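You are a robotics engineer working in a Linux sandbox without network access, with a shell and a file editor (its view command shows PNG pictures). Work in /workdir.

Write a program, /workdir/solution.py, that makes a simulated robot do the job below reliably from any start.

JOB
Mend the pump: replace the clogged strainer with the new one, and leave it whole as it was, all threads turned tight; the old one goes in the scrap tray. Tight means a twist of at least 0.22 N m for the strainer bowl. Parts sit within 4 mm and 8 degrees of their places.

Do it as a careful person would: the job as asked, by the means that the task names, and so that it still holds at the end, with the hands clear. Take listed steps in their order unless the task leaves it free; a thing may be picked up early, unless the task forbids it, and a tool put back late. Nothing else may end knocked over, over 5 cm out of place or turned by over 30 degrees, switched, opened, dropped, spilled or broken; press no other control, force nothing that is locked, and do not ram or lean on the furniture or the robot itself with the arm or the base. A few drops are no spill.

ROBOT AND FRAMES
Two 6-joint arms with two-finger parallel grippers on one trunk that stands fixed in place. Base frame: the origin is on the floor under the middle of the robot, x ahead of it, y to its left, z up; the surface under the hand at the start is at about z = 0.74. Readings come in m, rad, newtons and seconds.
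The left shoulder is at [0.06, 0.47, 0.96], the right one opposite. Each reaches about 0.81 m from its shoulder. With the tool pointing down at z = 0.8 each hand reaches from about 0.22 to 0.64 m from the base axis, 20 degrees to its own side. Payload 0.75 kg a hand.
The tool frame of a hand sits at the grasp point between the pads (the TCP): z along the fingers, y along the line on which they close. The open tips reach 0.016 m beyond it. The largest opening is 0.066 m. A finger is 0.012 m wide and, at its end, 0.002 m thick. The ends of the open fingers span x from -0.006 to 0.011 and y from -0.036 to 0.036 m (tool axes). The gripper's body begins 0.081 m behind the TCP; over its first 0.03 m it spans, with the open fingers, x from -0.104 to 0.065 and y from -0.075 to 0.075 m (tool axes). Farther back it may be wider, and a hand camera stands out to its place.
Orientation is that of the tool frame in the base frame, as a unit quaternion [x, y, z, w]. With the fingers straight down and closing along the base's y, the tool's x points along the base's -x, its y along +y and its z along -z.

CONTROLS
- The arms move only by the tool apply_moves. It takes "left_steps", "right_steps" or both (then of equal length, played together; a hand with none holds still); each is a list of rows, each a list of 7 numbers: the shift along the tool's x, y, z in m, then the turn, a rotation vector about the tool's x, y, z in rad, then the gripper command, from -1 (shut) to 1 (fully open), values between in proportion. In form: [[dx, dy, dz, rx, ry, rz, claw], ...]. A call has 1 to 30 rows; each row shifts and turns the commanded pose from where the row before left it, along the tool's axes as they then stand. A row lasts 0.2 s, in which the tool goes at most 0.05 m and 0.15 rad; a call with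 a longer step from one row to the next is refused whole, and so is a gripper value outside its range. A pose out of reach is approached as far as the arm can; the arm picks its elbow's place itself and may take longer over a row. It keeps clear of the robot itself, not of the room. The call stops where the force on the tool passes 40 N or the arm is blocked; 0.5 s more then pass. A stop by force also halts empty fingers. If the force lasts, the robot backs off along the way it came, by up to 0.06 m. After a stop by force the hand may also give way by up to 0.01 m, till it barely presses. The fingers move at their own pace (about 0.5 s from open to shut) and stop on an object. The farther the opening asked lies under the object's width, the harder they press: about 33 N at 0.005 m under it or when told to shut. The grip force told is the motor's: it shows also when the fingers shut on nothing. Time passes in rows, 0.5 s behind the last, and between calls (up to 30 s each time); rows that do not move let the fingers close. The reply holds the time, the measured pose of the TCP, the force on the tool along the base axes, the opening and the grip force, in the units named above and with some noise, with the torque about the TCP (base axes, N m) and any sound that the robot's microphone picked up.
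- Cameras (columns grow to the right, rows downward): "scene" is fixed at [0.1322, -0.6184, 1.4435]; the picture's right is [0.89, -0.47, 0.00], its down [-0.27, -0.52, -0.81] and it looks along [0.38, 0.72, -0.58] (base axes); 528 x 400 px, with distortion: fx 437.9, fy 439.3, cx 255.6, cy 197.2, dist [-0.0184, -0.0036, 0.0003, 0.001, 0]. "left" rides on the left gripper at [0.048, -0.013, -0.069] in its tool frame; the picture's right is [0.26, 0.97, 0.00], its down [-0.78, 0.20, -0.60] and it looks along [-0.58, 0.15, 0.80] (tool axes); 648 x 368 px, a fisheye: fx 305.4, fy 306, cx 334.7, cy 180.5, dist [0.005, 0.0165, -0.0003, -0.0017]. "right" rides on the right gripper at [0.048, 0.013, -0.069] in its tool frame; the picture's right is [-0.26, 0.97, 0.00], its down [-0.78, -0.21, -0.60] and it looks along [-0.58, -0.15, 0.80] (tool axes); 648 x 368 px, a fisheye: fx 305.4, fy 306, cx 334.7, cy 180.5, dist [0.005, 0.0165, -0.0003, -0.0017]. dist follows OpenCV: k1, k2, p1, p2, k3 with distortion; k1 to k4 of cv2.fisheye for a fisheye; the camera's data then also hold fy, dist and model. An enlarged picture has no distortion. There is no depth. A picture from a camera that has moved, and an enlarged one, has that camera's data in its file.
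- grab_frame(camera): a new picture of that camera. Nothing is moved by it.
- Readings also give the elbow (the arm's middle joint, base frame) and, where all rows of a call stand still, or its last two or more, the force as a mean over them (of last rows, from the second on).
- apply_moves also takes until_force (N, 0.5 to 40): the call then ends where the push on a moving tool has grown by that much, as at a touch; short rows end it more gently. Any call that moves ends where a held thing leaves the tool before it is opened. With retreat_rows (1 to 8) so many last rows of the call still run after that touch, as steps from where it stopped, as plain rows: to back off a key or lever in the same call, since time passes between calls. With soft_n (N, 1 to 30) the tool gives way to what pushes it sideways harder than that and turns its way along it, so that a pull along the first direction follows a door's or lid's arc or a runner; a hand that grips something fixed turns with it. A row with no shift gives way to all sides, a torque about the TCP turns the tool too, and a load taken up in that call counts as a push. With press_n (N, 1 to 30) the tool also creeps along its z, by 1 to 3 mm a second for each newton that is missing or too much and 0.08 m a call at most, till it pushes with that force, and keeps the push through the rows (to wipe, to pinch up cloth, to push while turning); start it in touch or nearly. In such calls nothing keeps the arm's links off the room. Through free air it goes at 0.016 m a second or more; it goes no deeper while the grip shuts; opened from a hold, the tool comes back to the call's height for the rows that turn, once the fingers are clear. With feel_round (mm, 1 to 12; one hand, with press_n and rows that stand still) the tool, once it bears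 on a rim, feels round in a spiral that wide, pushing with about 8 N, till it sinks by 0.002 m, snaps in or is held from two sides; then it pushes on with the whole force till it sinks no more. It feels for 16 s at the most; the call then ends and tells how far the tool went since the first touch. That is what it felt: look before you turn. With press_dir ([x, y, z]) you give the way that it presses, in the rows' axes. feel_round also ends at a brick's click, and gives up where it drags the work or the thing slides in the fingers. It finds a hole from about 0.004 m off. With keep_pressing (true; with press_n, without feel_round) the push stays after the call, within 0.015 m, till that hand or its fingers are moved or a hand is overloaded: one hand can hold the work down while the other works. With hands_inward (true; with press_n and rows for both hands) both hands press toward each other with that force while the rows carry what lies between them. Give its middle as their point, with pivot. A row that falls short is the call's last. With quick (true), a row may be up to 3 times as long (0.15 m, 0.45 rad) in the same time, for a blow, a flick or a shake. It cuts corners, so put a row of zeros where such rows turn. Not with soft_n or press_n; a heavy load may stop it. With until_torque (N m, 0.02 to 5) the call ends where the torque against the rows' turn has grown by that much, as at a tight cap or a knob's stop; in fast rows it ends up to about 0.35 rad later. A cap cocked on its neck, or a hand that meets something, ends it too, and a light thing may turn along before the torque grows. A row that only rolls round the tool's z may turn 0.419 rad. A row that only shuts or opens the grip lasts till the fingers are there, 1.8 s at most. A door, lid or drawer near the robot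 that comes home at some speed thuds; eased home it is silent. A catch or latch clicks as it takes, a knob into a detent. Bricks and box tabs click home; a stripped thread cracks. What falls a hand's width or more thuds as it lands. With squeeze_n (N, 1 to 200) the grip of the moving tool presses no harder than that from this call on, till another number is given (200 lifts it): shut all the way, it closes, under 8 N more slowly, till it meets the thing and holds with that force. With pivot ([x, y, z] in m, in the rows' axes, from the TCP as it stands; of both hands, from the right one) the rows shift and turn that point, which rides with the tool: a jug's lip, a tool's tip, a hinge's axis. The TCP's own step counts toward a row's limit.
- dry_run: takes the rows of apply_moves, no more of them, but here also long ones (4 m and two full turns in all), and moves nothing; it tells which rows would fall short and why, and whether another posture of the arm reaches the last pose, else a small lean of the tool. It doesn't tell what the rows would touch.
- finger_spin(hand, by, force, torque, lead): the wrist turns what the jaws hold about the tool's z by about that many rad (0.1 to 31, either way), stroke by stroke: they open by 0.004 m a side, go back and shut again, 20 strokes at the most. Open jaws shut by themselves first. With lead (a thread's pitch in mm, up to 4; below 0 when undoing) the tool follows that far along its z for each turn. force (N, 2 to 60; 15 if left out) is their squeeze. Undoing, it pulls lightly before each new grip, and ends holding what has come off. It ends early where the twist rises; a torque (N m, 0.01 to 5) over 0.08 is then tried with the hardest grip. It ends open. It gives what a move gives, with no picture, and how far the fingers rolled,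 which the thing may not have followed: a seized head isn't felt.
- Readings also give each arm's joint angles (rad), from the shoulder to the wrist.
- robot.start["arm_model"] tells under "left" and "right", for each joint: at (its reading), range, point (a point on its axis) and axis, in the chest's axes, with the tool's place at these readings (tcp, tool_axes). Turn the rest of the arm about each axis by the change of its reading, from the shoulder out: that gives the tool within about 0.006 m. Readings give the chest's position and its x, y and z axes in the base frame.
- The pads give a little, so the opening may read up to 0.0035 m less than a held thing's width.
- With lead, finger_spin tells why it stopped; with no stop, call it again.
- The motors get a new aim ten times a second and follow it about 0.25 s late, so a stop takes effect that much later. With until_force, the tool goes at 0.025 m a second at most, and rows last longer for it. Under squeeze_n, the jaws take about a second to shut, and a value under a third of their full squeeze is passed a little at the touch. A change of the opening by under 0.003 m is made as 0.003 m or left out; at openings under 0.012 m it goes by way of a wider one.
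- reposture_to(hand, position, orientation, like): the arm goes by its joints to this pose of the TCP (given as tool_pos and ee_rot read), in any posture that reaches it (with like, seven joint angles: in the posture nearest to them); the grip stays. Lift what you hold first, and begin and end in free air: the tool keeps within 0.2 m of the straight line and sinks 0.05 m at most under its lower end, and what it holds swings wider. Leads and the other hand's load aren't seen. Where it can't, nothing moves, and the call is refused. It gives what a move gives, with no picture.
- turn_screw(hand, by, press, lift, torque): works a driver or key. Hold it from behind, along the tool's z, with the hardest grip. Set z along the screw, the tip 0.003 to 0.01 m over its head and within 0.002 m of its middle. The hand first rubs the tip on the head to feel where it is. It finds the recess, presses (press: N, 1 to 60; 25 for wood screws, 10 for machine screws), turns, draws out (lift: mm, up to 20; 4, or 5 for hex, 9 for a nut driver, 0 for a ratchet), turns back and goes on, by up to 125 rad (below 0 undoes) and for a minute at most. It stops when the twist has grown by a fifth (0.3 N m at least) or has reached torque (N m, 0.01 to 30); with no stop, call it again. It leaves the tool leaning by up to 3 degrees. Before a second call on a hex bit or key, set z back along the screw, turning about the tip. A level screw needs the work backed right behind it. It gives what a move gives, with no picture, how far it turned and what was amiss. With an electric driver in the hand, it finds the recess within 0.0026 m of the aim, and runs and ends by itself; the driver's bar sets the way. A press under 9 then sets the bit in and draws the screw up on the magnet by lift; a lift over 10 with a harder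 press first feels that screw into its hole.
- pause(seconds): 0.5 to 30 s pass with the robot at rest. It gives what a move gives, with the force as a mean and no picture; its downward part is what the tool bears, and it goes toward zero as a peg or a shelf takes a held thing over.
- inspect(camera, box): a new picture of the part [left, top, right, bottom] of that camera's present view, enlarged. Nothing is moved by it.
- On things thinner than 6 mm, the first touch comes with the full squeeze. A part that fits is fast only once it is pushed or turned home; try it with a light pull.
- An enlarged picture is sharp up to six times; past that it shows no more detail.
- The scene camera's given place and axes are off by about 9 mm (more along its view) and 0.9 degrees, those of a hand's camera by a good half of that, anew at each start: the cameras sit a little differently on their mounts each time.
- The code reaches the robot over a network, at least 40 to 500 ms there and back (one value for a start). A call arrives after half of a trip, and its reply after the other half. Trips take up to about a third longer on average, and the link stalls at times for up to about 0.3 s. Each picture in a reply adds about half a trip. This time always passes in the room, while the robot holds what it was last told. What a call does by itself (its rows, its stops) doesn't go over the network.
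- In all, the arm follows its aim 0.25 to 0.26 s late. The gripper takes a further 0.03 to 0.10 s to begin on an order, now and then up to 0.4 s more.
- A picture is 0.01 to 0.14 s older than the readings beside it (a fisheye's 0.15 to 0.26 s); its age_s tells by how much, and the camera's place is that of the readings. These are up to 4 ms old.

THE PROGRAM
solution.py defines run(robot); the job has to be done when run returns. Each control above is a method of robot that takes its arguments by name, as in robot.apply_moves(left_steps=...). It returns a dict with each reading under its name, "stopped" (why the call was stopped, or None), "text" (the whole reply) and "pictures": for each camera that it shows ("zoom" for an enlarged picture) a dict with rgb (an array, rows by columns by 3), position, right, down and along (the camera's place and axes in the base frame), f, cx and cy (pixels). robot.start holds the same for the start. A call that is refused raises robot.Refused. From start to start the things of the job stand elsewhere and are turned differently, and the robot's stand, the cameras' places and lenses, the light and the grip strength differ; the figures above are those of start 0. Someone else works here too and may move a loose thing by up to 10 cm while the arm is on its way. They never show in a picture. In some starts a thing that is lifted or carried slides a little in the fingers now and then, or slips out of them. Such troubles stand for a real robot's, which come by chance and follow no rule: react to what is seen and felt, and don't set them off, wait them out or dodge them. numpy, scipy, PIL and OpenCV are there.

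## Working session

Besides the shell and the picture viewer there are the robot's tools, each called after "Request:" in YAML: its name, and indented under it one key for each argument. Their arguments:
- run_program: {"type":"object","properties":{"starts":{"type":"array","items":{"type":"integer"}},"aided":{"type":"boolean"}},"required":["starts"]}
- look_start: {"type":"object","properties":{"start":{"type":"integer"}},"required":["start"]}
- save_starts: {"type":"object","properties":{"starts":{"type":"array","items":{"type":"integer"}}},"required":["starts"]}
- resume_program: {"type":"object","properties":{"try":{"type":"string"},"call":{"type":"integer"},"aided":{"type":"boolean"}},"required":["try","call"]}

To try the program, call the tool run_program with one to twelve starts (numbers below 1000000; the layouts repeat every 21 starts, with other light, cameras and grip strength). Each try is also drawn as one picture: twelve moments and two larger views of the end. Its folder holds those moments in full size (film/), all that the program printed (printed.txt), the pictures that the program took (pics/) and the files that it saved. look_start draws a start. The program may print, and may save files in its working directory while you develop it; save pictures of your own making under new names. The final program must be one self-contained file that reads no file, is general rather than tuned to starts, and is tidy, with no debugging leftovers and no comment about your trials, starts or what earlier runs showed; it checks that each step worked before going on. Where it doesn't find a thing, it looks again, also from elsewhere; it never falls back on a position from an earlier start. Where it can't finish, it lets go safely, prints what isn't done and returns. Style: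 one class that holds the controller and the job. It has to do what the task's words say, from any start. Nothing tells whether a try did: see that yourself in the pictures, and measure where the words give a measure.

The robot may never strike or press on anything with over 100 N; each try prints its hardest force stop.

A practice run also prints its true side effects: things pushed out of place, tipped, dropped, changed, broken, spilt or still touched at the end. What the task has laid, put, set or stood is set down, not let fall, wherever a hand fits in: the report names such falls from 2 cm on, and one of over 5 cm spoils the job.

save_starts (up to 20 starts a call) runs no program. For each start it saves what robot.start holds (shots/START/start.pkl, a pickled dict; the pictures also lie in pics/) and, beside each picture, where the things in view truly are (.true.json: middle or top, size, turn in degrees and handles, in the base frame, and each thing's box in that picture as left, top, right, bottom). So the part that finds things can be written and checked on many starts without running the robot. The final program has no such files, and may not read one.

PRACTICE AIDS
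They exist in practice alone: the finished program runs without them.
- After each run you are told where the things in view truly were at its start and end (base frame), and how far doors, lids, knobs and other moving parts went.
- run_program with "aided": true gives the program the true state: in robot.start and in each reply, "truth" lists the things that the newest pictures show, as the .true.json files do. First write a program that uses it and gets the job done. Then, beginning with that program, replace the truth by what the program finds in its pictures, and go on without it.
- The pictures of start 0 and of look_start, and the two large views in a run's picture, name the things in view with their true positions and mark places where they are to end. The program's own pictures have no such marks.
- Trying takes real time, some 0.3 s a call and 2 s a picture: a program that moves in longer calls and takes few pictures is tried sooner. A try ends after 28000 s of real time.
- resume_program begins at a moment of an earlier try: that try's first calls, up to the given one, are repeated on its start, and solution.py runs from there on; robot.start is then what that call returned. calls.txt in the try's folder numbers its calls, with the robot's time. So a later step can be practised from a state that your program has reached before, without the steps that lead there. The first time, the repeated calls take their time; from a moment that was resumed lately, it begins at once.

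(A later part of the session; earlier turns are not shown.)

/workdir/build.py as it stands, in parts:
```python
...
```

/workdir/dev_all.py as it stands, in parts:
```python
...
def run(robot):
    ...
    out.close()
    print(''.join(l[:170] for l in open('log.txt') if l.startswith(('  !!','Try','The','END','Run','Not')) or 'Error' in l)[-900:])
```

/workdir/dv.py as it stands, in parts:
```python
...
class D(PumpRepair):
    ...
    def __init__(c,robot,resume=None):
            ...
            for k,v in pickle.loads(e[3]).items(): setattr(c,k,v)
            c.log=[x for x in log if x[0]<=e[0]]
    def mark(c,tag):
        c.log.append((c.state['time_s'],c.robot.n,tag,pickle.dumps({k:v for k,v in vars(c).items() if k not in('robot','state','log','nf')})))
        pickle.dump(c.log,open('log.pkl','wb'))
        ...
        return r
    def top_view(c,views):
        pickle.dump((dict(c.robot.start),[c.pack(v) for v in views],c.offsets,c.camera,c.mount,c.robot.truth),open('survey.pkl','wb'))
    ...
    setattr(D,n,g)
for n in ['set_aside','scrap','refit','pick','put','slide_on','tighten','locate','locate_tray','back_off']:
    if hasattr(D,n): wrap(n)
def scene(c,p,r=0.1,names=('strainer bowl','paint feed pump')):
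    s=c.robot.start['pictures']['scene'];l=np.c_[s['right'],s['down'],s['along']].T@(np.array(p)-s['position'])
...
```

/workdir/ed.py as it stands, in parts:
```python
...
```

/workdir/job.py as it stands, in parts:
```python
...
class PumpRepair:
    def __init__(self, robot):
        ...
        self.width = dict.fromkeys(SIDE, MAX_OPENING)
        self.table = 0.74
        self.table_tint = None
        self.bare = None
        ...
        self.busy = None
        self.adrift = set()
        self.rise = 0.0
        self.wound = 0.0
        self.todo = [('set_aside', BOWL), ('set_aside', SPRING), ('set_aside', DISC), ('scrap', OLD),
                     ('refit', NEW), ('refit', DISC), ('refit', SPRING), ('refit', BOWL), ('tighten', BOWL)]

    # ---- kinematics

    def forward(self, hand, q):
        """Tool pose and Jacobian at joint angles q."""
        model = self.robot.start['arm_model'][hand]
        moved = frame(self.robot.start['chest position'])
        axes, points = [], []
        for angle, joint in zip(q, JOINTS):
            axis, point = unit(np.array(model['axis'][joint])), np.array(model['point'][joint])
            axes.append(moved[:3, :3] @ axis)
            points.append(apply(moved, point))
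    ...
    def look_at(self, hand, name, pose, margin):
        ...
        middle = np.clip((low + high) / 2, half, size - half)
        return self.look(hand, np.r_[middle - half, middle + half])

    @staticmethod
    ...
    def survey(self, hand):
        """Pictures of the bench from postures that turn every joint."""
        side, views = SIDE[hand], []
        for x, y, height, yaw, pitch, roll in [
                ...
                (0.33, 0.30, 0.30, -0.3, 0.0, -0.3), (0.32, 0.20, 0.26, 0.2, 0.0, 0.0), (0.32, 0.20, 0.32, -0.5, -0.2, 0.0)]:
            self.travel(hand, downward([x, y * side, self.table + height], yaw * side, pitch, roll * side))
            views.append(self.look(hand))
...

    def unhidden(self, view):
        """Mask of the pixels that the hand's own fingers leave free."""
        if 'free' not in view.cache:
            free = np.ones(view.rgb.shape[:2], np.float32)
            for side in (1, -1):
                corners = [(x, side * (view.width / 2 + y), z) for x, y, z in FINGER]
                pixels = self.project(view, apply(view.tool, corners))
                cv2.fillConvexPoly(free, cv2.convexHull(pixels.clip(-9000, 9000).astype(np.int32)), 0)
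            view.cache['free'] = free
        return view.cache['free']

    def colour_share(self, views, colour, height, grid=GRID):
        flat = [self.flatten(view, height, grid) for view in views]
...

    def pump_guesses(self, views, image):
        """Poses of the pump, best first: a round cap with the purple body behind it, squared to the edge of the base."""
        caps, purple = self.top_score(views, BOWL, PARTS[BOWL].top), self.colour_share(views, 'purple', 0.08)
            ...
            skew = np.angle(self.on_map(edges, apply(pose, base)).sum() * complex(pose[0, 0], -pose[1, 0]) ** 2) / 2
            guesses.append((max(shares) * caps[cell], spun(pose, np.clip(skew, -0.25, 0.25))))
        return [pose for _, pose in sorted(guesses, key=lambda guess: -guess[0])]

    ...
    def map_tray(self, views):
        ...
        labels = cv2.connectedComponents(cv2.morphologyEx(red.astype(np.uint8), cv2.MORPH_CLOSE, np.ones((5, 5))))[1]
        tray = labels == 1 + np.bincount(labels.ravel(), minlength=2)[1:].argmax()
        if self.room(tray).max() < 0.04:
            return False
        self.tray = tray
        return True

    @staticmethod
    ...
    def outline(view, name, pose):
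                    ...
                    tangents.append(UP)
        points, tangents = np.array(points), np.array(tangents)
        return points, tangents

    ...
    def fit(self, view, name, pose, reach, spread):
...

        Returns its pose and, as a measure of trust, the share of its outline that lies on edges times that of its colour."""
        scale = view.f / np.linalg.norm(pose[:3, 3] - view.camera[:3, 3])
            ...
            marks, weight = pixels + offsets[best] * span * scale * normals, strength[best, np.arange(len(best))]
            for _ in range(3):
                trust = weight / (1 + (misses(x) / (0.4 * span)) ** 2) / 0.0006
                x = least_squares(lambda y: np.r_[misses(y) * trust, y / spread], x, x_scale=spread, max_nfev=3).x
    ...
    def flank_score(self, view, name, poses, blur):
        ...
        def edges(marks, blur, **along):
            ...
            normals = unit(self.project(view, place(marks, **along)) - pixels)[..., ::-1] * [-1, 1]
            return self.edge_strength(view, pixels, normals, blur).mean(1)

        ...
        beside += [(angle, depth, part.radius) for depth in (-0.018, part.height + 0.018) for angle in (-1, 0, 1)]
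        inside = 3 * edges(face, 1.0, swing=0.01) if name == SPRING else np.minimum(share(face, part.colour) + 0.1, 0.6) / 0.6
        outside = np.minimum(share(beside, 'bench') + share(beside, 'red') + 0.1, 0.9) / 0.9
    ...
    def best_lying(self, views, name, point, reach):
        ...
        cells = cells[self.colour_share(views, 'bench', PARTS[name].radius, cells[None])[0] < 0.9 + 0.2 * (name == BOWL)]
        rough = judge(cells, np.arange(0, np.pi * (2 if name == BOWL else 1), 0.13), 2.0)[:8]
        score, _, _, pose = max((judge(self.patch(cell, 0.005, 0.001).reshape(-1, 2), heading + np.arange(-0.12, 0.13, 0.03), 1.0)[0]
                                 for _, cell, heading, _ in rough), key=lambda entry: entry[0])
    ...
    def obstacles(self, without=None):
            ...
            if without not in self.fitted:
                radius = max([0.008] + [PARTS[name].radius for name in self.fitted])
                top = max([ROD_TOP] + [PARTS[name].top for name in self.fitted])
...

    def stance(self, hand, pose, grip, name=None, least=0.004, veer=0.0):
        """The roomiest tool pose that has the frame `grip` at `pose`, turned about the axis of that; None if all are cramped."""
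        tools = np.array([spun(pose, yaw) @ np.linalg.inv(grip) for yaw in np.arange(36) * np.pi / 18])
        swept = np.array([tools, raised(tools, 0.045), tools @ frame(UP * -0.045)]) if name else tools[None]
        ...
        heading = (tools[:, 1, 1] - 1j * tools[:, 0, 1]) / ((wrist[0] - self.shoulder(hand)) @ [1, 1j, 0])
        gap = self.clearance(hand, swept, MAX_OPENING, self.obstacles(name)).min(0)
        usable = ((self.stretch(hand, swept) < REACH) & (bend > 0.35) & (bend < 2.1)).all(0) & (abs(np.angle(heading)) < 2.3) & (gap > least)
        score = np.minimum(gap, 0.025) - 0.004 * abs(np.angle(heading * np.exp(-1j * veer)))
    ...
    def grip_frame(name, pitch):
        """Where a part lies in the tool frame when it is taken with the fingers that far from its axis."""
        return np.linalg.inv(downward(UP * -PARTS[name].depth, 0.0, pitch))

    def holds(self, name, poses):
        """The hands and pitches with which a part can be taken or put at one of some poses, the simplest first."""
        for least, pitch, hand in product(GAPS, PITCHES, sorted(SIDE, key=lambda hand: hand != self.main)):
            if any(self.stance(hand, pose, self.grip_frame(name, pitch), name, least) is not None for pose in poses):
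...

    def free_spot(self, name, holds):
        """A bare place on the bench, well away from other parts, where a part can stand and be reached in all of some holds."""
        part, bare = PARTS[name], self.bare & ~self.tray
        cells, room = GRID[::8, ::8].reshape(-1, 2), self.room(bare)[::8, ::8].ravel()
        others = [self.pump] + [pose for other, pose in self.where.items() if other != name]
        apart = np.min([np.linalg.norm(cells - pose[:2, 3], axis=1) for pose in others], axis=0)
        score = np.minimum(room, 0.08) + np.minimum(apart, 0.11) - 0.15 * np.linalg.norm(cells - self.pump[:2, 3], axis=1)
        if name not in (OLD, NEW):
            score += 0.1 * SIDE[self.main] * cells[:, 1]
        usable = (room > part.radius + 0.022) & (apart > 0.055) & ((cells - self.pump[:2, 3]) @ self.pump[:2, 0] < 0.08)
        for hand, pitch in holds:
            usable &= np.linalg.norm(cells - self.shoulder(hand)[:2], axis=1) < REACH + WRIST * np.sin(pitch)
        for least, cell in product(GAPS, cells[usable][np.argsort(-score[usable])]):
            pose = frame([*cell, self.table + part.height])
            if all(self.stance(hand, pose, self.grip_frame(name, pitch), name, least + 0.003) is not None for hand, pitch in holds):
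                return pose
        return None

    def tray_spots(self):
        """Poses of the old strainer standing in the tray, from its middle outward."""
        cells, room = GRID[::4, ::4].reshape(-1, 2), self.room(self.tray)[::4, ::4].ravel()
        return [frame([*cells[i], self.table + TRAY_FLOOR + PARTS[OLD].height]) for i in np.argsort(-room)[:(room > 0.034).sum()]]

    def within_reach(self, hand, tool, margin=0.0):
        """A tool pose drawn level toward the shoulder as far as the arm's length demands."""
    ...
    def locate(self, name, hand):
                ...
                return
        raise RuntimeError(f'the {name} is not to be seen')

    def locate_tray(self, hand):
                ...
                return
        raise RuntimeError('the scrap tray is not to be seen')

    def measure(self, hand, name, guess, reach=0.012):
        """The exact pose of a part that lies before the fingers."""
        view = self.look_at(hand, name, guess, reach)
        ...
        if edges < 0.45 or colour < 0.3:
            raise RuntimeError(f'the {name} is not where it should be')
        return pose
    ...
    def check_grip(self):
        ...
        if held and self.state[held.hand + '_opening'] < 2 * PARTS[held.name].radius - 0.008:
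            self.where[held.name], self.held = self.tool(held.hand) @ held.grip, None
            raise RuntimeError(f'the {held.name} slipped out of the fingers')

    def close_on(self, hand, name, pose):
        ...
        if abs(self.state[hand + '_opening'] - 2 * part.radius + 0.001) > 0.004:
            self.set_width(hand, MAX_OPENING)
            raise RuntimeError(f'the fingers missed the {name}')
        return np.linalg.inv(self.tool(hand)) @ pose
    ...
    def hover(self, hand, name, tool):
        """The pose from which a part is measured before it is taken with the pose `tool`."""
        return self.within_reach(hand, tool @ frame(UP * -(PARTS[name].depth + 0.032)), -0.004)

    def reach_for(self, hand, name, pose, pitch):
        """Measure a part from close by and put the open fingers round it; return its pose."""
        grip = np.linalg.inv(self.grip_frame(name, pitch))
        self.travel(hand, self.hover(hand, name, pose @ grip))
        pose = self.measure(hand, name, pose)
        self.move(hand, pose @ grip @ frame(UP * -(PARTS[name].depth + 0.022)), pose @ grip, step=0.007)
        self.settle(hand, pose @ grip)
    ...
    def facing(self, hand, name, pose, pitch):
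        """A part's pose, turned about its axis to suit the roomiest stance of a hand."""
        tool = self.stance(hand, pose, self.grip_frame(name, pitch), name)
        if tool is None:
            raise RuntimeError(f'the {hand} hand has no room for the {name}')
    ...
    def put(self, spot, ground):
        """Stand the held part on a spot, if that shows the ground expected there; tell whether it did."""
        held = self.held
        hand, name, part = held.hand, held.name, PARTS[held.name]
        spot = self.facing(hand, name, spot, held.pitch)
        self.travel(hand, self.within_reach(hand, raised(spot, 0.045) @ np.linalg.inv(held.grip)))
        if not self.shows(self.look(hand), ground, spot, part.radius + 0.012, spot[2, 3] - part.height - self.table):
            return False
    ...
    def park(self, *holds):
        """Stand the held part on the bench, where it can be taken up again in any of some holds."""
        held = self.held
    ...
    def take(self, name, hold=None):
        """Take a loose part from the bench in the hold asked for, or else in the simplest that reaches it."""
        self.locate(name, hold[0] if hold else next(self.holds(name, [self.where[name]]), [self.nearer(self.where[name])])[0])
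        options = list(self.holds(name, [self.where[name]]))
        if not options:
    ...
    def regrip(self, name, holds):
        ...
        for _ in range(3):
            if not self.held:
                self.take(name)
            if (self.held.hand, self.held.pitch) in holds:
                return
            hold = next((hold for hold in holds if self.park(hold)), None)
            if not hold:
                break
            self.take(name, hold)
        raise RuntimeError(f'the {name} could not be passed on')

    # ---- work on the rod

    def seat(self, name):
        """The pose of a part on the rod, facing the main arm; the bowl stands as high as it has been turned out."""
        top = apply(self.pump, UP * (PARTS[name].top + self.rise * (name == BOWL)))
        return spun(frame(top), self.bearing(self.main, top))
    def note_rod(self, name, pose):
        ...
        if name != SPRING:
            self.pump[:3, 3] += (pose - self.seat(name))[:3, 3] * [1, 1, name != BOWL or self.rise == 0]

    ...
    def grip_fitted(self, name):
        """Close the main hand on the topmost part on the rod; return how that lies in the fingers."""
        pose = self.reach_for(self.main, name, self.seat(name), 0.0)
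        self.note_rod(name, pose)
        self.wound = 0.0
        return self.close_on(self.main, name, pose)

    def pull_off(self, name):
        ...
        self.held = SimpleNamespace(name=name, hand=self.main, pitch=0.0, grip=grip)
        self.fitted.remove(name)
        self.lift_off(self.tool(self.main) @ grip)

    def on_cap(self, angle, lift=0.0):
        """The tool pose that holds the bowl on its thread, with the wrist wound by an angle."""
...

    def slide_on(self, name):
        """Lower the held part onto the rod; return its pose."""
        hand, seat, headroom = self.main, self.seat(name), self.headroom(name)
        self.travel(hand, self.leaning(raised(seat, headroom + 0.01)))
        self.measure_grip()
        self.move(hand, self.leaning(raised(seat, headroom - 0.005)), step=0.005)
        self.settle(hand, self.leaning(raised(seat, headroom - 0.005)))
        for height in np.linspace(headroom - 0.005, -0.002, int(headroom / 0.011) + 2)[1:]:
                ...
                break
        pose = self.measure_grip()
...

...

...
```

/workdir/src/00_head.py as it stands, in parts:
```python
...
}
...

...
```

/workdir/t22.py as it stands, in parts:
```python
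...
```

```bash
cd /workdir && cat > e1.py <<'E'
from ed import *
L='src/41_lying.py'
cut(H,"        self.table = 0.74\n",None,"""        self.adrift = set()
        self.busy = self.main = None
        self.views = []
        self.table = 0.74
        self.table_tint = self.bare = self.pump = self.tray = None
        self.fitted = [OLD, DISC, SPRING, BOWL]
        self.rise = dict.fromkeys(PARTS, 0.0)
        self.where = {}
        self.held = self.astray = None
        self.wound = 0.0
        self.setbacks = 0
        self.todo = [('calibrate_arm', 'left'), ('calibrate_arm', 'right'), ('find_things', 'bench'),
                     ('set_aside', BOWL), ('set_aside', SPRING), ('set_aside', DISC), ('scrap', OLD),
                     ('refit', NEW), ('refit', DISC), ('refit', SPRING), ('refit', BOWL), ('tighten', BOWL), ('check_scrap', OLD)]

""")
sub(P,'''turn every joint."""
        side, views = SIDE[hand], []''','''turn every joint; other ones after a setback."""
        side, extra, views = SIDE[hand], 0.012 * self.setbacks, []''')
sub(P,"self.travel(hand, downward([x, y * side, self.table + height], yaw * side, pitch, roll * side))",
"tool = downward([x + extra, y * side, self.table + height + extra], yaw * side, pitch, roll * side)\n            self.travel(hand, self.within_reach(hand, tool))")
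sub(MAP,'''    def pump_guesses(self, views, image):
        """Poses of the pump, best first: a round cap with the purple body behind it, squared to the edge of the base."""''',
'''    def best_pump(self, views, image):
        """The likeliest pose of the pump and its score: a round cap with the purple body behind it, squared to the edge of the base."""''')
sub(MAP,"""            guesses.append((max(shares) * caps[cell], spun(pose, np.clip(skew, -0.25, 0.25))))
        return [pose for _, pose in sorted(guesses, key=lambda guess: -guess[0])]""",
"""            guesses.append((spun(pose, np.clip(skew, -0.25, 0.25)), max(shares) * caps[cell]))
        return max(guesses, key=lambda guess: guess[1])""")
sub(MAP,"""        tray = labels == 1 + np.bincount(labels.ravel(), minlength=2)[1:].argmax()
        if self.room(tray).max() < 0.04:
            return False
        self.tray = tray
        return True
""","""        tray = (labels == 1 + np.bincount(labels.ravel(), minlength=2)[1:].argmax()).astype(np.uint8)
        if tray.sum() * CELL ** 2 < 0.005:
            return False
        self.tray = cv2.fillConvexPoly(tray, cv2.convexHull(cv2.findNonZero(tray)), 1) > 0
        return True
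""")
sub(L,"            return self.edge_strength(view, pixels, normals, blur).mean(1)","            return self.edge_strength(view, pixels, normals, blur * view.f / np.linalg.norm(eye[len(eye) // 2])).mean(1)")
sub(L,"inside = 3 * edges(face, 1.0, swing=0.01) if name == SPRING else np.minimum(share(face, part.colour) + 0.1, 0.6) / 0.6",
"inside = np.minimum(3 * edges(face, 0.0004, swing=0.01) if name == SPRING else (share(face, part.colour) + 0.1) / 0.6, 1)")
sub(L,"0.13), 2.0)[:8]","0.13), 0.002)[:8]")
sub(L,"0.03), 1.0)[0]","0.03), 0.001)[0]")
sub(L,"        rough = judge(cells,","        if not len(cells):\n            return None, 0.0\n        rough = judge(cells,")
sub(PLAN,'''least=0.004, veer=0.0):
        """The roomiest tool pose that has the frame `grip` at `pose`, turned about the axis of that; None if all are cramped."""
        tools = np.array([spun(pose, yaw) @ np.linalg.inv(grip) for yaw in np.arange(36) * np.pi / 18])''',
'''least=0.004, veer=0.0, reach=REACH):
        """The roomiest tool pose that has the frame `grip` at `pose` or at one like it; None if all are cramped."""
        tools = np.array(alike(name, pose)) @ np.linalg.inv(grip)''')
sub(PLAN,"(self.stretch(hand, swept) < REACH)","(self.stretch(hand, swept) < reach)")
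sub(PLAN,"return np.linalg.inv(downward(UP * -PARTS[name].depth, 0.0, pitch))","return frame(UP * PARTS[name].pad) @ np.linalg.inv(downward(UP * -PARTS[name].depth, 0.0, pitch))")
sub(PLAN,"        for least, pitch, hand in product(GAPS, PITCHES, sorted(SIDE, key=lambda hand: hand != self.main)):",
"""        gaps, pitches = (GAPS, PITCHES) if stands(poses[0]) else (GAPS[1:], (SLANT, ACROSS))
        for least, pitch, hand in product(gaps, pitches, sorted(SIDE, key=lambda hand: hand != self.main)):""")
cut(PLAN,"    def free_spot(","    def tray_spots",'''    def free_spot(self, name, holds):
        """A bare place on the bench, well away from other parts, where a part can be reached in all of some holds.

        The part stands there, unless the first hold is across it."""
        part, lies = PARTS[name], holds[0][1] == ACROSS
        cells, room = GRID[::8, ::8].reshape(-1, 2), self.room(self.bare & ~self.tray)[::8, ::8].ravel()
        others = [self.pump] + [pose for other, pose in self.where.items() if other != name]
        apart = np.min([np.linalg.norm(cells - pose[:2, 3], axis=1) for pose in others], axis=0)
        score = np.minimum(room, 0.08) + np.minimum(apart, 0.11) - 0.15 * np.linalg.norm(cells - self.pump[:2, 3], axis=1)
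        if name not in (OLD, NEW):
            score += 0.1 * SIDE[self.main] * cells[:, 1]
        size = max(part.radius, lies * part.height / 2)
        usable = (room > size + 0.022) & (apart > size + 0.04) & ((cells - self.pump[:2, 3]) @ self.pump[:2, 0] < 0.08)
        for hand, pitch in holds:
            usable &= np.linalg.norm(cells - self.shoulder(hand)[:2], axis=1) < REACH + WRIST * abs(np.sin(pitch))
        for least, cell in product(GAPS[int(holds[0][1] < 0):], cells[usable][np.argsort(-score[usable])]):
            laid = [lying(name, [*cell, self.table + part.radius], heading) for heading in np.arange(12 * lies) * np.pi / 6]
            for pose in laid or [frame([*cell, self.table + part.height])]:
                if all(self.stance(hand, pose, self.grip_frame(name, pitch), name, least + 0.003, reach=REACH - 0.012) is not None
                       for hand, pitch in holds):
                    return pose
        return None

''')
sub(PLAN,"np.argsort(-room)[:(room > 0.034).sum()]]","np.argsort(-room)[:max((room > 0.034).sum(), 1)]]")
sub(FIT,"Returns its pose and, as a measure of trust, the share of its outline that lies on edges times that of its colour.","Returns its pose, the share of its outline that lies on edges, and the share of its own colour on its top.")
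sub(FIT,"        points, tangents = np.array(points), np.array(tangents)\n        return points, tangents","        return np.array(points), np.array(tangents)")
sub(F,"            self.where[held.name], self.held = self.tool(held.hand) @ held.grip, None\n",
"""            middle = middle_of(held.name, self.tool(held.hand) @ held.grip)
            self.where[held.name] = frame([*middle[:2], self.table + PARTS[held.name].height])
            self.astray, self.held = held.name, None
""")
sub(F,"tool @ frame(UP * -(PARTS[name].depth + 0.032))","tool @ frame(UP * (PARTS[name].pad - PARTS[name].depth - 0.032))")
sub(F,"pose @ grip @ frame(UP * -(PARTS[name].depth + 0.022))","pose @ grip @ frame(UP * (PARTS[name].pad - PARTS[name].depth - 0.022))")
sub(F,"tool = self.stance(hand, pose, self.grip_frame(name, pitch), name)\n","tool = self.stance(hand, pose, self.grip_frame(name, pitch), name, veer=self.veer())\n")
sub(F,'''"""A part's pose, turned about its axis to suit the roomiest stance of a hand."""''','''"""Of the poses in which a part looks the same, the one that suits the roomiest stance of a hand."""''')
sub(F,'''"""Stand the held part on a spot, if''','''"""Set the held part down on a spot, if''')
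sub(F,"        spot = self.facing(hand, name, spot, held.pitch)\n","        spot = raised(self.facing(hand, name, spot, held.pitch), (self.pump[2, 3] - self.table) * (hand == self.main))\n")
sub(F,"ground, spot, part.radius + 0.012, spot[2, 3] - part.height - self.table)","ground, middle_of(name, spot), PARTS[name].radius + 0.012)")
sub(F,"hand, name, part = held.hand, held.name, PARTS[held.name]","hand, name = held.hand, held.name")
sub(F,'''"""Stand the held part on the bench, where it can be taken up again in any of some holds."""''','''"""Set the held part down on the bench, where it can be taken up again in all of some holds."""''')
sub(F,"        self.locate(name, hold[0] if hold else next(self.holds(name, [self.where[name]]), [self.nearer(self.where[name])])[0])\n",
"        self.locate(name, (hold or next(self.holds(name, [self.where[name]]), [None]))[0])\n")
cut(F,"        for _ in range(3):\n            if not self.held:","    # ---- work on the rod",'''        if not self.held:
            self.take(name)
        for _ in range(5):
            hand, pitch = self.held.hand, self.held.pitch
            if (hand, pitch) in holds:
                return
            steps = [(other, SLANT) for other in sorted(SIDE, key=lambda other: other != hand)] if pitch == ACROSS else holds
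            hold = next((hold for hold in steps if self.park(hold)), None)
            if not hold and (pitch == 0 or not self.park()):
                break
            self.take(name, hold)
        raise RuntimeError(f'the {name} could not be passed on')

''')
sub(F,'''facing the main arm; the bowl stands as high as it has been turned out."""
        top = apply(self.pump, UP * (PARTS[name].top + self.rise * (name == BOWL)))''','''facing the main arm, as high as it has been turned out or is stuck."""
        top = apply(self.pump, UP * (PARTS[name].top + self.rise[name]))''')
sub(F,"* [1, 1, name != BOWL or self.rise == 0]","* [1, 1, self.rise[name] == 0]")
sub(F,"""        pose = self.reach_for(self.main, name, self.seat(name), 0.0)
        self.note_rod(name, pose)
        self.wound = 0.0
""","""        self.wound = self.veer()
        pose = self.reach_for(self.main, name, spun(self.seat(name), self.wound), 0.0)
        self.note_rod(name, pose)
""")
sub(F,"""        self.fitted.remove(name)
        self.lift_off""","""        self.fitted.remove(name)
        self.rise[name] = THREAD_LENGTH * (name == BOWL)
        self.lift_off""")
s=open(F).read();i=s.index("    def on_cap");s=s[:i]+s[i:].replace("self.rise","self.rise[BOWL]");open(F,'w').write(s)
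sub(F,"                    self.rise[BOWL] = THREAD_LENGTH\n","")
cut(F,"    def slide_on(",None,'''    def slide_on(self, name):
        """Lower the held part onto the rod; after setbacks, a little beside the first aim."""
        aside = 0.0015 * (self.setbacks > 1) * np.exp(2.4j * self.setbacks)
        hand, seat, headroom = self.main, frame([aside.real, aside.imag, 0]) @ self.seat(name), self.headroom(name)
        self.travel(hand, self.leaning(raised(seat, headroom + 0.01)))
        if self.measure_grip() is None:
            raise RuntimeError(f'the {name} cannot be made out in the fingers')
        self.move(hand, self.leaning(raised(seat, headroom - 0.005)), step=0.005)
        self.settle(hand, self.leaning(raised(seat, headroom - 0.005)))
        for height in np.linspace(headroom - 0.005, -0.002, int(headroom / 0.011) + 2)[1:]:
            if self.lower(hand, self.leaning(raised(seat, height))) > 0.006:
                break
        self.measure_grip()
        miss = (self.tool(hand) @ self.held.grip - seat)[:3, 3]
        if np.hypot(*miss[:2]) > 0.004 or miss[2] > 0.005:
            self.lift_off(raised(seat, miss[2]))
            raise RuntimeError(f'the {name} did not go home on the rod')

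    def check_seat(self, name):
        """Let go of a part on the rod and see from above how far it stands over its seat."""
        hand, seat = self.main, spun(self.seat(name), self.wound)
        self.let_go(hand)
        self.move(hand, self.hover(hand, name, self.tool(hand)), step=0.007)
        miss = (self.measure(hand, name, seat) - seat)[:3, 3]
        if np.hypot(*miss[:2]) > 0.005:
            raise RuntimeError(f'the {name} does not sit right')
        return miss[2]

''')
sub('dv.py',"not in('robot','state','log','nf')","not in('robot','state','log','nf','views')")
sub('dv.py',"            c.log=[x for x in log","            if not isinstance(c.rise,dict): c.rise={n:c.rise*(n==BOWL) for n in PARTS}\n            c.log=[x for x in log")
sub('dv.py',"['set_aside','scrap','refit','pick','put','slide_on','tighten','locate','locate_tray','back_off']:\n    if hasattr(D,n): wrap(n)",
"""['set_aside','scrap','refit','pick','put','slide_on','tighten','locate','locate_tray','recover','check_scrap']:
    if hasattr(D,n): wrap(n)
def guard(n):
    f=getattr(D,n)
    def g(c,*a):
        try: return f(c,*a)
        except RuntimeError: raise
        except Exception: print('BUG');traceback.print_exc(file=sys.stdout);raise
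    setattr(D,n,g)
for n in ['calibrate_arm','find_things','set_aside','scrap','refit','tighten','recover','check_scrap','go_home']: guard(n)""")
sub('dv.py',"    def top_view(c,views):","""    def best_lying(c,views,name,point,reach):
        r=PumpRepair.best_lying(c,views,name,point,reach);t=c.robot.truth.get(TRUE[name])
        if r[0] is not None: print(f'    lying {name} {r[1]:.2f} {middle_of(name,r[0])*1e3} head {np.degrees(np.arctan2(r[0][1,2],r[0][0,2])):.0f}',t and (t['centre'],t['yaw'],t['tilt']))
        pickle.dump(([c.pack(v) for v in views],name,point,reach,r,dict(c.robot.truth),{k:v for k,v in vars(c).items() if k not in('robot','state','log','views')}),open(f'lie{c.robot.n}.pkl','wb'))
        return r
    def best_pump(c,views,image):
        r=PumpRepair.best_pump(c,views,image);print(f'    pump {r[0][:3,3]*1e3} {np.degrees(np.arctan2(r[0][1,0],r[0][0,0])):.0f} {r[1]:.2f}');return r
    def top_view(c,views):""")
sub('dev_all.py',"('  !!','Try','The','END','Run','Not')","('  !!','Setb','The bowl','END','Run','Not','BUG')")
E
cat > src/55_find.py <<'E'
    # ---- finding things

    def nearer(self, point):
        return min(SIDE, key=lambda hand: np.linalg.norm(self.shoulder(hand) - point))

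    def veer(self):
        """The turn of the hand from its plainest stance, so that after a setback it sees things from another side."""
        return VEERS[self.setbacks % len(VEERS)] / 2

    def circle(self, hand, point):
        """Bring a hand's camera over a point from one side after another, and yield at each."""
        for veer in VEERS:
            for pitch, distance in product(PITCHES, (0.22, 0.28, 0.34)):
                sight = np.linalg.inv(downward(np.zeros(3), 0.0, pitch) @ frame([0.25 * distance, 0, -distance]))
                tool = self.stance(hand, frame(point), sight, least=0.04, veer=veer + self.veer())
                if tool is not None:
                    self.travel(hand, tool)
                    yield
                    break

    def search(self, point, hand=None):
        """Yield a place and ever more wide pictures of it, first for a point and then for the bench round that."""
        for shift in np.array([(0, 0, 0), (-0.13, 0, 0), (0, 0.2, 0), (0, -0.2, 0), (0.15, 0, 0)]):
            looker, views = hand if hand and not shift.any() else self.nearer(point + shift), []
            for _ in self.circle(looker, point + shift):
                views.append(self.look(looker))
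                yield point + shift, views

    def found_standing(self, name, point, views):
        part = PARTS[name]
        heights = [part.height] + [part.height + PEG_BOARD] * (name == NEW)
        top, score = self.best_top(views, name, heights, self.patch(point, 0.14, 0.001))
        if score > 0.56:
            self.where[name] = frame(top)
        return score > 0.56

    def found_on_rod(self, name, views):
        """Whether pictures show a part on the rod: home on it, though the pump may have been moved, or stuck higher up."""
        part, foot = PARTS[name], self.pump[:3, 3]
        home = self.best_top(views, name, [part.top], self.patch(foot, 0.12, 0.001))
        stuck = self.best_top(views, name, part.top + np.arange(0.008, self.headroom(name), 0.004), self.patch(foot, 0.04, 0.001))
        top, score = stuck if stuck[1] > home[1] + 0.03 and np.linalg.norm(stuck[0][:2] - foot[:2]) < 0.009 else home
        if score < 0.56:
            return False
        if np.linalg.norm(top[:2] - foot[:2]) > 0.009:
            self.pump[:2, 3] = top[:2]
        if abs(top[2] - self.seat(name)[2, 3]) > 0.007:
            self.rise[name] = max(top[2] - foot[2] - part.top, 0)
        del self.where[name]
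        self.fitted.append(name)
        return True

    def found_lying(self, name, point, views):
        """Whether wide pictures show a part on its side, and enlarged ones bear that out."""
        hand = views[0].hand
        pose, score = self.best_lying(views, name, point, 0.15)
        if score < 0.3:
            return False
        close = [self.look_at(hand, name, pose, 0.03) for _ in self.circle(hand, middle_of(name, pose))]
        pose, score = self.best_lying(close, name, middle_of(name, pose), 0.015)
        if score > 0.5:
            self.where[name] = pose
        return score > 0.5

    def locate(self, name, hand=None):
        """Look for a loose part round the place where it was last: it may stand, lie or have dropped onto the rod."""
        last = np.r_[middle_of(name, self.where[name])[:2], self.table + PARTS[name].height]
        at_rod = name == self.astray and np.linalg.norm(last[:2] - self.pump[:2, 3]) < 0.04
        for point, views in self.search(last, self.main if at_rod else hand):
            if name == self.astray and len(views) < 2:
                continue
            if (at_rod and self.found_on_rod(name, views) or self.found_standing(name, point, views)
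                    or len(views) == len(VEERS) and self.found_lying(name, point, views)):
                return
        raise RuntimeError(f'the {name} is not to be seen')

    def locate_tray(self):
        for _, views in self.search(np.r_[GRID[self.tray].mean(0), self.table]):
            if len(views) > 1 and self.map_tray(views):
                return
        raise RuntimeError('the scrap tray is not to be seen')

    def measure(self, hand, name, guess):
        """The exact pose of a part that lies before the fingers."""
        view = self.look_at(hand, name, guess, 0.012)
        if stands(guess):
            pose, edges, colour = self.fit(view, name, guess, [0.012, 0.012, 0.008, 0, 0], [0.01, 0.01, 0.004, 0.002, 0.002])
        else:
            pose, edges, colour = self.fit(view, name, guess, [0.004, 0.008, 0.008, 0.15, 0], [0.004, 0.01, 0.01, 0.1, 0.005])
        if edges + 0.3 * colour < 0.62 or edges < 0.4:
            self.astray = name
            raise RuntimeError(f'the {name} is not where it should be')
        return pose

    def measure_grip(self):
        """Measure how the held part lies in the fingers, since it may have slid; return its pose, or None if it is not made out."""
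        held = self.held
        view = self.look_at(held.hand, held.name, self.tool(held.hand) @ held.grip, 0.014)
        guess = view.tool @ frame(held.grip[:3, 3] * [1, 0, 1], held.grip[:3, :3])
        fits = []
        for slide, tilt in [(0, 0), (0.013, 0), (0.007, 0.2), (0.007, -0.2)]:
            start = raised(guess, -slide) @ frame(np.zeros(3), turn([0, tilt, 0]))
            fits.append(self.fit(view, held.name, start, [0.005, 0.002, 0.008, 0, 0.09], [0.004, 0.002, 0.005, 0.01, 0.05]))
            if fits[-1][1] > 0.8:
                break
        pose, edges, _ = max(fits, key=lambda fit: fit[1] + 0.1 * (fit is fits[0]))
        if edges < 0.35:
            return None
        held.grip = np.linalg.inv(view.tool) @ pose
        return pose

    def shows(self, view, colour, point, radius):
        """Whether all that a picture shows of a round patch of the bench has the given colour."""
        grid = self.patch(point, radius, CELL)
        image, valid = self.flatten(view, 0, grid)
        valid &= np.linalg.norm(grid - point[:2], axis=-1) < radius
        return (self.tint(image, colour)[valid] < 0.3).sum() <= 0.1 * valid.sum()

E
cat > src/70_job.py <<'E'
    # ---- the job

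    def calibrate_arm(self, hand):
        if not self.views:
            for either in SIDE:
                self.anchor(either)
            self.go_home('right')
        views = self.survey(hand)
        self.calibrate(hand, views)
        self.views += views

    def find_things(self, place):
        """Find the pump, the bare bench, the tray and the new strainer; after a setback, with pictures from elsewhere."""
        if self.setbacks:
            for hand, side in SIDE.items():
                for yaw in np.arange(-1.2, 0.7, 0.45) + 0.15 * self.setbacks:
                    tool = downward([0.42, side * (0.36 - 0.08 * (self.setbacks % 3)), self.table + 0.36], side * yaw, 0.15)
                    self.travel(hand, self.within_reach(hand, tool))
                    self.views.append(self.look(hand))
        image = self.top_view(self.views)
        pump, score = self.best_pump(self.views, image)
        if score < 0.2:
            raise RuntimeError(f'the pump is not to be seen on the {place}')
        self.pump, self.main = pump, self.nearer(pump[:3, 3])
        self.map_bare(image)
        top, score = self.best_top(self.views, NEW, [PARTS[NEW].height, PARTS[NEW].height + PEG_BOARD])
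        if score < 0.4 or not self.map_tray(self.views):
            raise RuntimeError(f'the new strainer or the scrap tray is not to be seen on the {place}')
        self.where[NEW], self.views = frame(top), []

    def set_aside(self, name):
        if name in self.fitted:
            self.pull_off(name)
        if self.held and not self.park():
            raise RuntimeError(f'there is no room for the {name} on the bench')

    def in_tray(self, name):
        return name in self.where and self.on_map(self.room(self.tray), middle_of(name, self.where[name])) > 0.008

    def scrap(self, name):
        if name in self.fitted:
            self.pull_off(name)
        if self.in_tray(name):
            return
        spots = self.tray_spots()
        self.regrip(name, list(islice(self.holds(name, spots), 4)))
        hand, grip = self.held.hand, self.grip_frame(name, self.held.pitch)
        spot = next(spot for least in GAPS for spot in spots if self.stance(hand, spot, grip, name, least) is not None)
        if not self.put(spot, 'red'):
            self.park()
            self.locate_tray()
            raise RuntimeError('the scrap tray has been moved')

    def refit(self, name):
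        if name in self.fitted:
            self.pull_off(name)
        self.regrip(name, [(self.main, 0.0)])
        self.rise[name], self.wound = THREAD_LENGTH * (name == BOWL), 0.0
        self.slide_on(name)
        self.fitted.append(name)
        if name == BOWL:
            for _ in range(3):
                self.turn_bowl(-STROKE / 8, -0.002)
        if abs(self.check_seat(name)) > 0.005:
            raise RuntimeError(f'the {name} does not sit right')

    def tighten(self, name):
        if name not in self.fitted:
            self.refit(name)
        self.grip_fitted(name)
        twist = self.screw_down()
        height = self.rise[name] + self.check_seat(name)
        if height > 0.004:
            self.rise[name] = min(height, THREAD_LENGTH)
            self.pull_off(name)
            raise RuntimeError(f'the {name} has not run down its thread')
        if twist < ENOUGH:
            raise RuntimeError(f'the {name} is not tight')
        print(f'The {name} is tight with {twist:.2f} N m and stands {height * 1000:.1f} mm over its seat.')

    def check_scrap(self, name):
        """See that the scrapped part is still in the tray, and put it back if not."""
        if not self.held:
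            self.locate_tray()
            self.locate(name)
        self.scrap(name)

    def back_off(self):
        """Bring the working hand into free air."""
        hand = self.busy
        if self.held and self.held.name not in self.fitted:
            pose = self.tool(hand) @ self.held.grip
            if np.linalg.norm(pose[:2, 3] - self.pump[:2, 3]) < 0.02:
                self.lift_off(pose)
            else:
                self.move(hand, self.within_reach(hand, raised(self.tool(hand), 0.03)))
        elif hand:
            self.let_go(hand)
            if self.tool(hand)[2, 3] < self.table + 0.22:
                self.move(hand, self.within_reach(hand, self.tool(hand) @ frame(UP * -0.04)), step=0.01)

    def recover(self):
        """After a setback: back off, give up a grip that keeps failing, and find a part that has gone astray."""
        self.back_off()
        if self.held and self.setbacks % 3 == 0:
            self.park()
        name = self.astray
        if name:
            if name in self.fitted:
                self.fitted.remove(name)
                self.where[name] = self.seat(name)
            self.locate(name)
            self.astray = None

    def leave(self):
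        """Set down what is still held and take the hands clear, as far as each can be done."""
        if self.todo:
            with suppress(Exception):
                self.back_off()
            with suppress(Exception):
                if self.held:
                    self.park()
        with suppress(Exception):
            if self.busy:
                self.go_home(self.busy)

    def run(self):
        while self.todo and self.setbacks <= RETRIES:
            step, subject = self.todo[0]
            try:
                if self.setbacks:
                    self.recover()
                getattr(self, step)(subject)
                self.todo, self.setbacks = self.todo[1:], 0
            except Exception as trouble:
                self.setbacks += 1
                print(f'Setback: {trouble}.')
        self.leave()
        left = ', '.join(f'{step.replace("_", " ")} ({subject})' for step, subject in self.todo)
        print(f'Not done: {left}.' if left else 'The pump is mended and the old strainer is in the scrap tray.')


def run(robot):
    PumpRepair(robot).run()
E
python3 e1.py && python3 build.py && python3 -c "import job" && wc -l job.py && timeout 500 python3 t22.py
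```

```text
1329 job.py
027_start0 0.48 0.0147 0.057 [0.13 0.11]
027_start2 0.46 0.0147 0.056 [0.11 0.13]
027_start3 0.35 0.0145 0.055 [0.13 0.11]
027_start4 0.46 0.0146 0.056 [0.13 0.11]
028_start10 0.4 0.0153 0.056 [0.11 0.14]
028_start11 0.3 0.0144 0.055 [0.13 0.11]
028_start12 0.46 0.0143 0.056 [0.13 0.11]
028_start5 0.41 0.0148 0.057 [0.14 0.11]
028_start6 0.48 0.0147 0.056 [0.11 0.13]
028_start7 0.46 0.0159 0.061 [0.12 0.13]
028_start8 0.5 0.0156 0.062 [0.12 0.13]
028_start9 0.43 0.0147 0.056 [0.11 0.13]
032_start13 0.3 0.0149 0.056 [0.11 0.14]
032_start14 0.45 0.0144 0.055 [0.11 0.13]
032_start15 0.4 0.0145 0.056 [0.11 0.13]
032_start7 0.46 0.0162 0.061 [0.12 0.14]
```

```bash
cd /workdir && python3 - <<'E'
from ed import *
sub(MAP,"CELL ** 2 < 0.005","CELL ** 2 < 0.009")
sub(J,"if score < 0.2:","if score < 0.15:")
sub('dv.py',"def scene(c,","""def logged(c,todo=None):
    import contextlib
    with open('log.txt','w') as out, contextlib.redirect_stdout(out):
        if todo: c.todo=todo
        c.run()
    print(''.join(l[:150] for l in open('log.txt') if l.startswith(('  !!','Setb','The','Not','BUG')) or 'Error' in l)[-1000:])
def rest(step,name):
    t=[('set_aside', BOWL), ('set_aside', SPRING), ('set_aside', DISC), ('scrap', OLD),('refit', NEW), ('refit', DISC), ('refit', SPRING), ('refit', BOWL), ('tighten', BOWL), ('check_scrap', OLD)]
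    return t[t.index((step,name)):]
def scene(c,""")
E
python3 build.py; cat > solution.py <<'E'
import sys
sys.path.insert(0,'/workdir')
from dv import *
def run(robot):
    c=D(robot,'029_start5');print(c.fitted,c.held,{k:v[:3,3] for k,v in c.where.items()})
    logged(c,rest('refit',NEW))
E
tail -2 runs/029_start5/calls.txt
```

```text
351 972.6 s pause
352 972.9 s inspect
```

Request:
resume_program:
  try: "029_start5"
  call: 352
  aided: true

```text
start 5: the program ran to its end; ended at 1249 s after 111 calls; force stops 0; side effects: none; picture: runs/034_start5/film.png
truly, at the start (base frame, m): new strainer middle [0.422, 0.062, 0.775], turned -151.0 degrees; sealing disc middle [0.42, 0.2, 0.885], turned -90.0 degrees; strainer bowl middle [0.42, 0.2, 0.86], turned -90.0 degrees; clogged strainer middle [0.42, 0.2, 0.844], turned -90.0 degrees; scrap top [0.397, -0.146, 0.744], turned -100.0 degrees; scrap tray middle [0.397, -0.146, 0.755], turned -100.0 degrees; paint feed pump middle [0.497, 0.315, 0.835], turned -90.0 degrees
truly, at the end (base frame, m): new strainer middle [0.421, 0.2, 0.844], turned 98.0 degrees; sealing disc middle [0.357, 0.23, 0.746], turned -131.0 degrees; spring middle [0.362, 0.483, 0.752], turned 15.0 degrees; strainer bowl middle [0.37, 0.34, 0.766], turned 98.0 degrees; clogged strainer middle [0.396, -0.152, 0.779], turned -132.0 degrees; scrap top [0.397, -0.146, 0.744], turned -100.0 degrees; paint feed pump middle [0.497, 0.315, 0.835], turned -90.0 degrees
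resume 972.6 972.9 dropped bowl
[] None {'old strainer': array([ 0.4 , -0.15,  0.82]), 'new strainer': array([0.36, 0.11, 0.79]), 'spring': array([0.36, 0.48, 0.79]), 'sealing disc': array([0.36, 0.23, 0.79]), 'bowl': array([0.37, 0.34, 0.79])}
Setback: neither hand can reach the sealing disc.
Setback: neither hand can reach the sealing disc.
Setback: neither hand can reach the sealing disc.
Setback: neither hand can reach the sealing disc.
Setback: neither hand can reach the sealing disc.
Setback: neither hand can reach the sealing disc.
Setback: neither hand can reach the sealing disc.
Not done: refit (sealing disc), refit (spring), refit (bowl), tighten (bowl), check scrap (old strainer).
```

```bash
cd /workdir && cut -c1-170 runs/034_start5/log.txt | head -34; python3 mont.py 6 0.8 runs/034_start5/fit0[0-5].jpg
```

```text
[352] t=973 refit new strainer
[352] t=973 locate new strainer left
    top new strainer [409. 201. 818.] 0.49 n=1
    top new strainer [409. 199. 818.] 0.49 n=2
    top new strainer [410. 200. 818.] 0.47 n=3
    lying new strainer 0.76 [354. 110. 755.] head 115 ([0.361, 0.11, 0.755], -153.0, 90)
    lying new strainer 0.82 [355. 110. 755.] head 117 ([0.361, 0.11, 0.755], -153.0, 90)
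[371] t=1025 pick new strainer right -0.75
    fit#0 new strainer q=0.98 c=0.77 d=[ 1.9 -9.1  4.2] [-0.1  0.2] true[ 19.8 -30.9 -19.1] tilt 90
[382] t=1072 put [0.368, 0.088, 0.81] bench
    fit#1 new strainer q=0.99 c=0.95 d=[-0.6  0.8  0.7] [-0.  0.] true[3.7 0.2 1.7] tilt 180
    fit#2 new strainer q=0.95 c=0.97 d=[-0.6  0.2  1.6] [ 0. -0.] true[ 3.9 -0.4  1.6] tilt 180
[396] t=1103 locate new strainer left
    top new strainer [357.86  88.62 810.  ] 0.90 n=1
[404] t=1138 pick new strainer left 0.0
    fit#3 new strainer q=0.99 c=0.97 d=[-1.4 -0.5  2.3] [-0.  0.] true[-7.4  0.3  2.3] tilt 180
[411] t=1154 slide_on new strainer
    fit#4 new strainer q=0.90 c=0.96 d=[0.7 0.7 0.3] [-0.3  0. ] true[-6.8  1.6  1.9] tilt 180
    fit#5 new strainer q=0.50 c=0.43 d=[-1.5  0.3 -2.5] [-1.5 -0.1] true[-8.9  1.3 -0.6] tilt 180
    fit#6 new strainer q=0.55 c=0.42 d=[2.  1.1 4. ] [-0.1  0. ] true[-5.7 -0.2 -7.1] tilt 180
    fit#7 new strainer q=0.42 c=0.42 d=[1.6 0.8 3.4] [-2.   0.1] true[-5.7 -0.5 -2.1] tilt 180
    fit#8 new strainer q=0.37 c=0.44 d=[0.4 0.1 5.1] [-0.2  0. ] true[-8.3  0.7 -0.1] tilt 180
    fit#9 new strainer q=0.75 c=0.72 d=[0.7 0.2 0.5] [-0.  0.] true[-7.4  0.6  1.7] tilt 180
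[433] t=1196 refit sealing disc
[433] t=1196 locate sealing disc left
    top sealing disc [350. 231. 752.] 0.85 n=1
Setback: neither hand can reach the sealing disc.
[436] t=1203 recover 
[437] t=1204 refit sealing disc
[437] t=1204 locate sealing disc None
    top sealing disc [350. 231. 752.] 0.84 n=1
Setback: neither hand can reach the sealing disc.
[440] t=1209 recover 
[441] t=1210 refit sealing disc
```

View /workdir/pics/a.png

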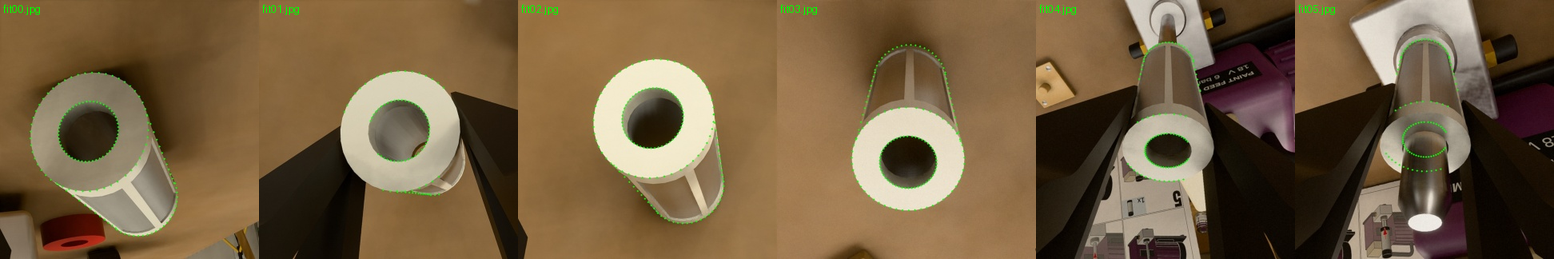

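```bash
cd /workdir && cat > t23.py <<'E'
from dv import *
def state(d,i=-1):
    class R: pass
    r=R();r.start=pickle.load(open(f'runs/{d}/start.pkl','rb'));c=PumpRepair(r)
    vars(c).update(pickle.loads(pickle.load(open(f'runs/{d}/log.pkl','rb'))[i][3]));return c
if __name__=='__main__':
  c=state('034_start5');p=c.where[DISC];print(p[:3,3],c.pump[:3,3])
  for pitch in PITCHES:
    tools=np.array(alike(DISC,p))@np.linalg.inv(c.grip_frame(DISC,pitch));sw=np.array([tools,raised(tools,0.045),tools@frame(UP*-0.045)])
    bx=c.obstacles(DISC);g=np.array([c.clearance('left',sw,MAX_OPENING,[b]).min(0) for b in bx]);i=g.min(0).argmax()
    print(round(pitch,2),i,(g[:,i]*1e3).round())
E
python3 t23.py
```

```text
[0.35 0.23 0.75] [0.41 0.2  0.74]
0.0 19 [37. -2. 31. 37. 37. 37. -3. 37. 37. 37. 37. 37. 37. 23.]
0.15 2 [37. -1. 37. 33. 37. 37. -2. 37. 37. 37. 37. 37. 37. 30.]
0.3 29 [36. -1. 16. 36. 36. 36. -2. 36. 36. 36. 36. 36. 36. 13.]
0.45 30 [34.  5. 24. 34. 34. 34.  4. 34. 34. 34. 34. 34. 34. 16.]
0.6 33 [13. 19. 31. 31. 31. 31. 20. 31. 31. 31. 31. 31. 31.  6.]
0.75 3 [-1.  3. 20. 20. 20. 20. 20. 20. 20. 20. 20. 20. 20. 20.]
0.9 5 [-2. -6.  4.  4.  4.  4.  4.  4.  4.  4.  4.  4.  4.  4.]
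```

```bash
cd /workdir && cat > e2.py <<'E'
from ed import *
sub(H,"PITCHES, SLANT, ACROSS = np.arange(0, 0.95, 0.15), -0.75, -np.pi / 2\nGAPS, VEERS, RETRIES = (0.015, 0.007),","PITCHES, SLANT, ACROSS = (0.0, 0.15, 0.3, 0.45, 0.6, 0.75, 0.9, -0.3, -0.6), -0.75, -np.pi / 2\nGAPS, VEERS, RETRIES = (0.015, 0.007, 0.001),")
sub(H,"def stands(pose):",'''def gape(name):
    """How far the fingers open round a part."""
    return min(2 * PARTS[name].radius + 0.018, MAX_OPENING)


def stands(pose):''')
sub(H,"ROD_TOP, THREAD_LENGTH, THREAD_LEAD = 0.167, 0.009,","ROD_TOP, ROD_RADIUS, THREAD_LENGTH, THREAD_LEAD = 0.167, 0.007, 0.009,")
sub(H,"        self.adrift = set()\n","        self.gape = MAX_OPENING\n        self.adrift = set()\n")
sub(PLAN,"max([0.008] + [PARTS","max([ROD_RADIUS] + [PARTS")
sub(PLAN,"name=None, least=0.004,","name=None, least=-0.002,")
sub(PLAN,"self.clearance(hand, swept, MAX_OPENING, self.obstacles(name))","self.clearance(hand, swept, gape(name) if name else MAX_OPENING, self.obstacles(name))")
sub(PLAN,"GAPS[int(holds[0][1] < 0):], cells","GAPS[int(holds[0][1] < 0):2], cells")
sub(F,"""        self.held = None
        self.set_width(hand, MAX_OPENING)""","""        self.held = None
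        self.set_width(hand, self.gape)""")
sub(F,"""            self.set_width(hand, MAX_OPENING)
            raise""","""            self.let_go(hand)
            raise""")
sub(F,"""        grip = np.linalg.inv(self.grip_frame(name, pitch))
""","""        grip = np.linalg.inv(self.grip_frame(name, pitch))
        self.width[hand] = self.gape = gape(name)
""")
sub(FIND,'''and yield at each."""
''','''and yield at each."""
        if not self.held:
            self.width[hand] = MAX_OPENING
''')
sub(P,"        return self.look(hand, np.r_[middle - half, middle + half])\n","""        view = self.look(hand, np.r_[middle - half, middle + half])
        if part.top < ROD_TOP and np.linalg.norm(pose[:3, 3] - self.seat(name)[:3, 3]) < 0.015:
            end = [(ROD_RADIUS * np.cos(angle), ROD_RADIUS * np.sin(angle), z) for angle in np.arange(0, 6.3, 0.4) for z in (part.top, ROD_TOP)]
            self.hide(view, apply(self.pump, end))
        return view
""")
cut(B,"    def unhidden(","    def colour_share",'''    def unhidden(self, view):
        """Mask of the pixels that the hand's own fingers, and whatever else is known to be in the way, leave free."""
        if 'free' not in view.cache:
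            view.cache['free'] = np.ones(view.rgb.shape[:2], np.float32)
            for side in (1, -1):
                self.hide(view, apply(view.tool, [(x, side * (view.width / 2 + y), z) for x, y, z in FINGER]))
        return view.cache['free']

    def hide(self, view, corners):
        cv2.fillConvexPoly(self.unhidden(view), cv2.convexHull(self.project(view, corners).clip(-9000, 9000).astype(np.int32)), 0)

''')
E
python3 e2.py && python3 build.py; cat > solution.py <<'E'
import sys
sys.path.insert(0,'/workdir')
from dv import *
def run(robot):
    c=D(robot,'034_start5');c.setbacks=0
    logged(c,rest('refit',DISC))
E
```

```text
Traceback (most recent call last):
  File "/workdir/e2.py", line 36, in <module>
    cut(B,"    def unhidden(","    def colour_share",'''    def unhidden(self, view):
    ~~~^^^^^^^^^^^^^^^^^^^^^^^^^^^^^^^^^^^^^^^^^^^^^^^^^^^^^^^^^^^^^^^^^^^^^^^^^^^^^^
  File "/workdir/ed.py", line 4, in cut
    s=open(f).read(); i=s.index(a); j=s.index(b,i) if b else len(s); open(f,'w').write(s[:i]+new+s[j:])
                                      ~~~~~~~^^^^^
ValueError: substring not found
```

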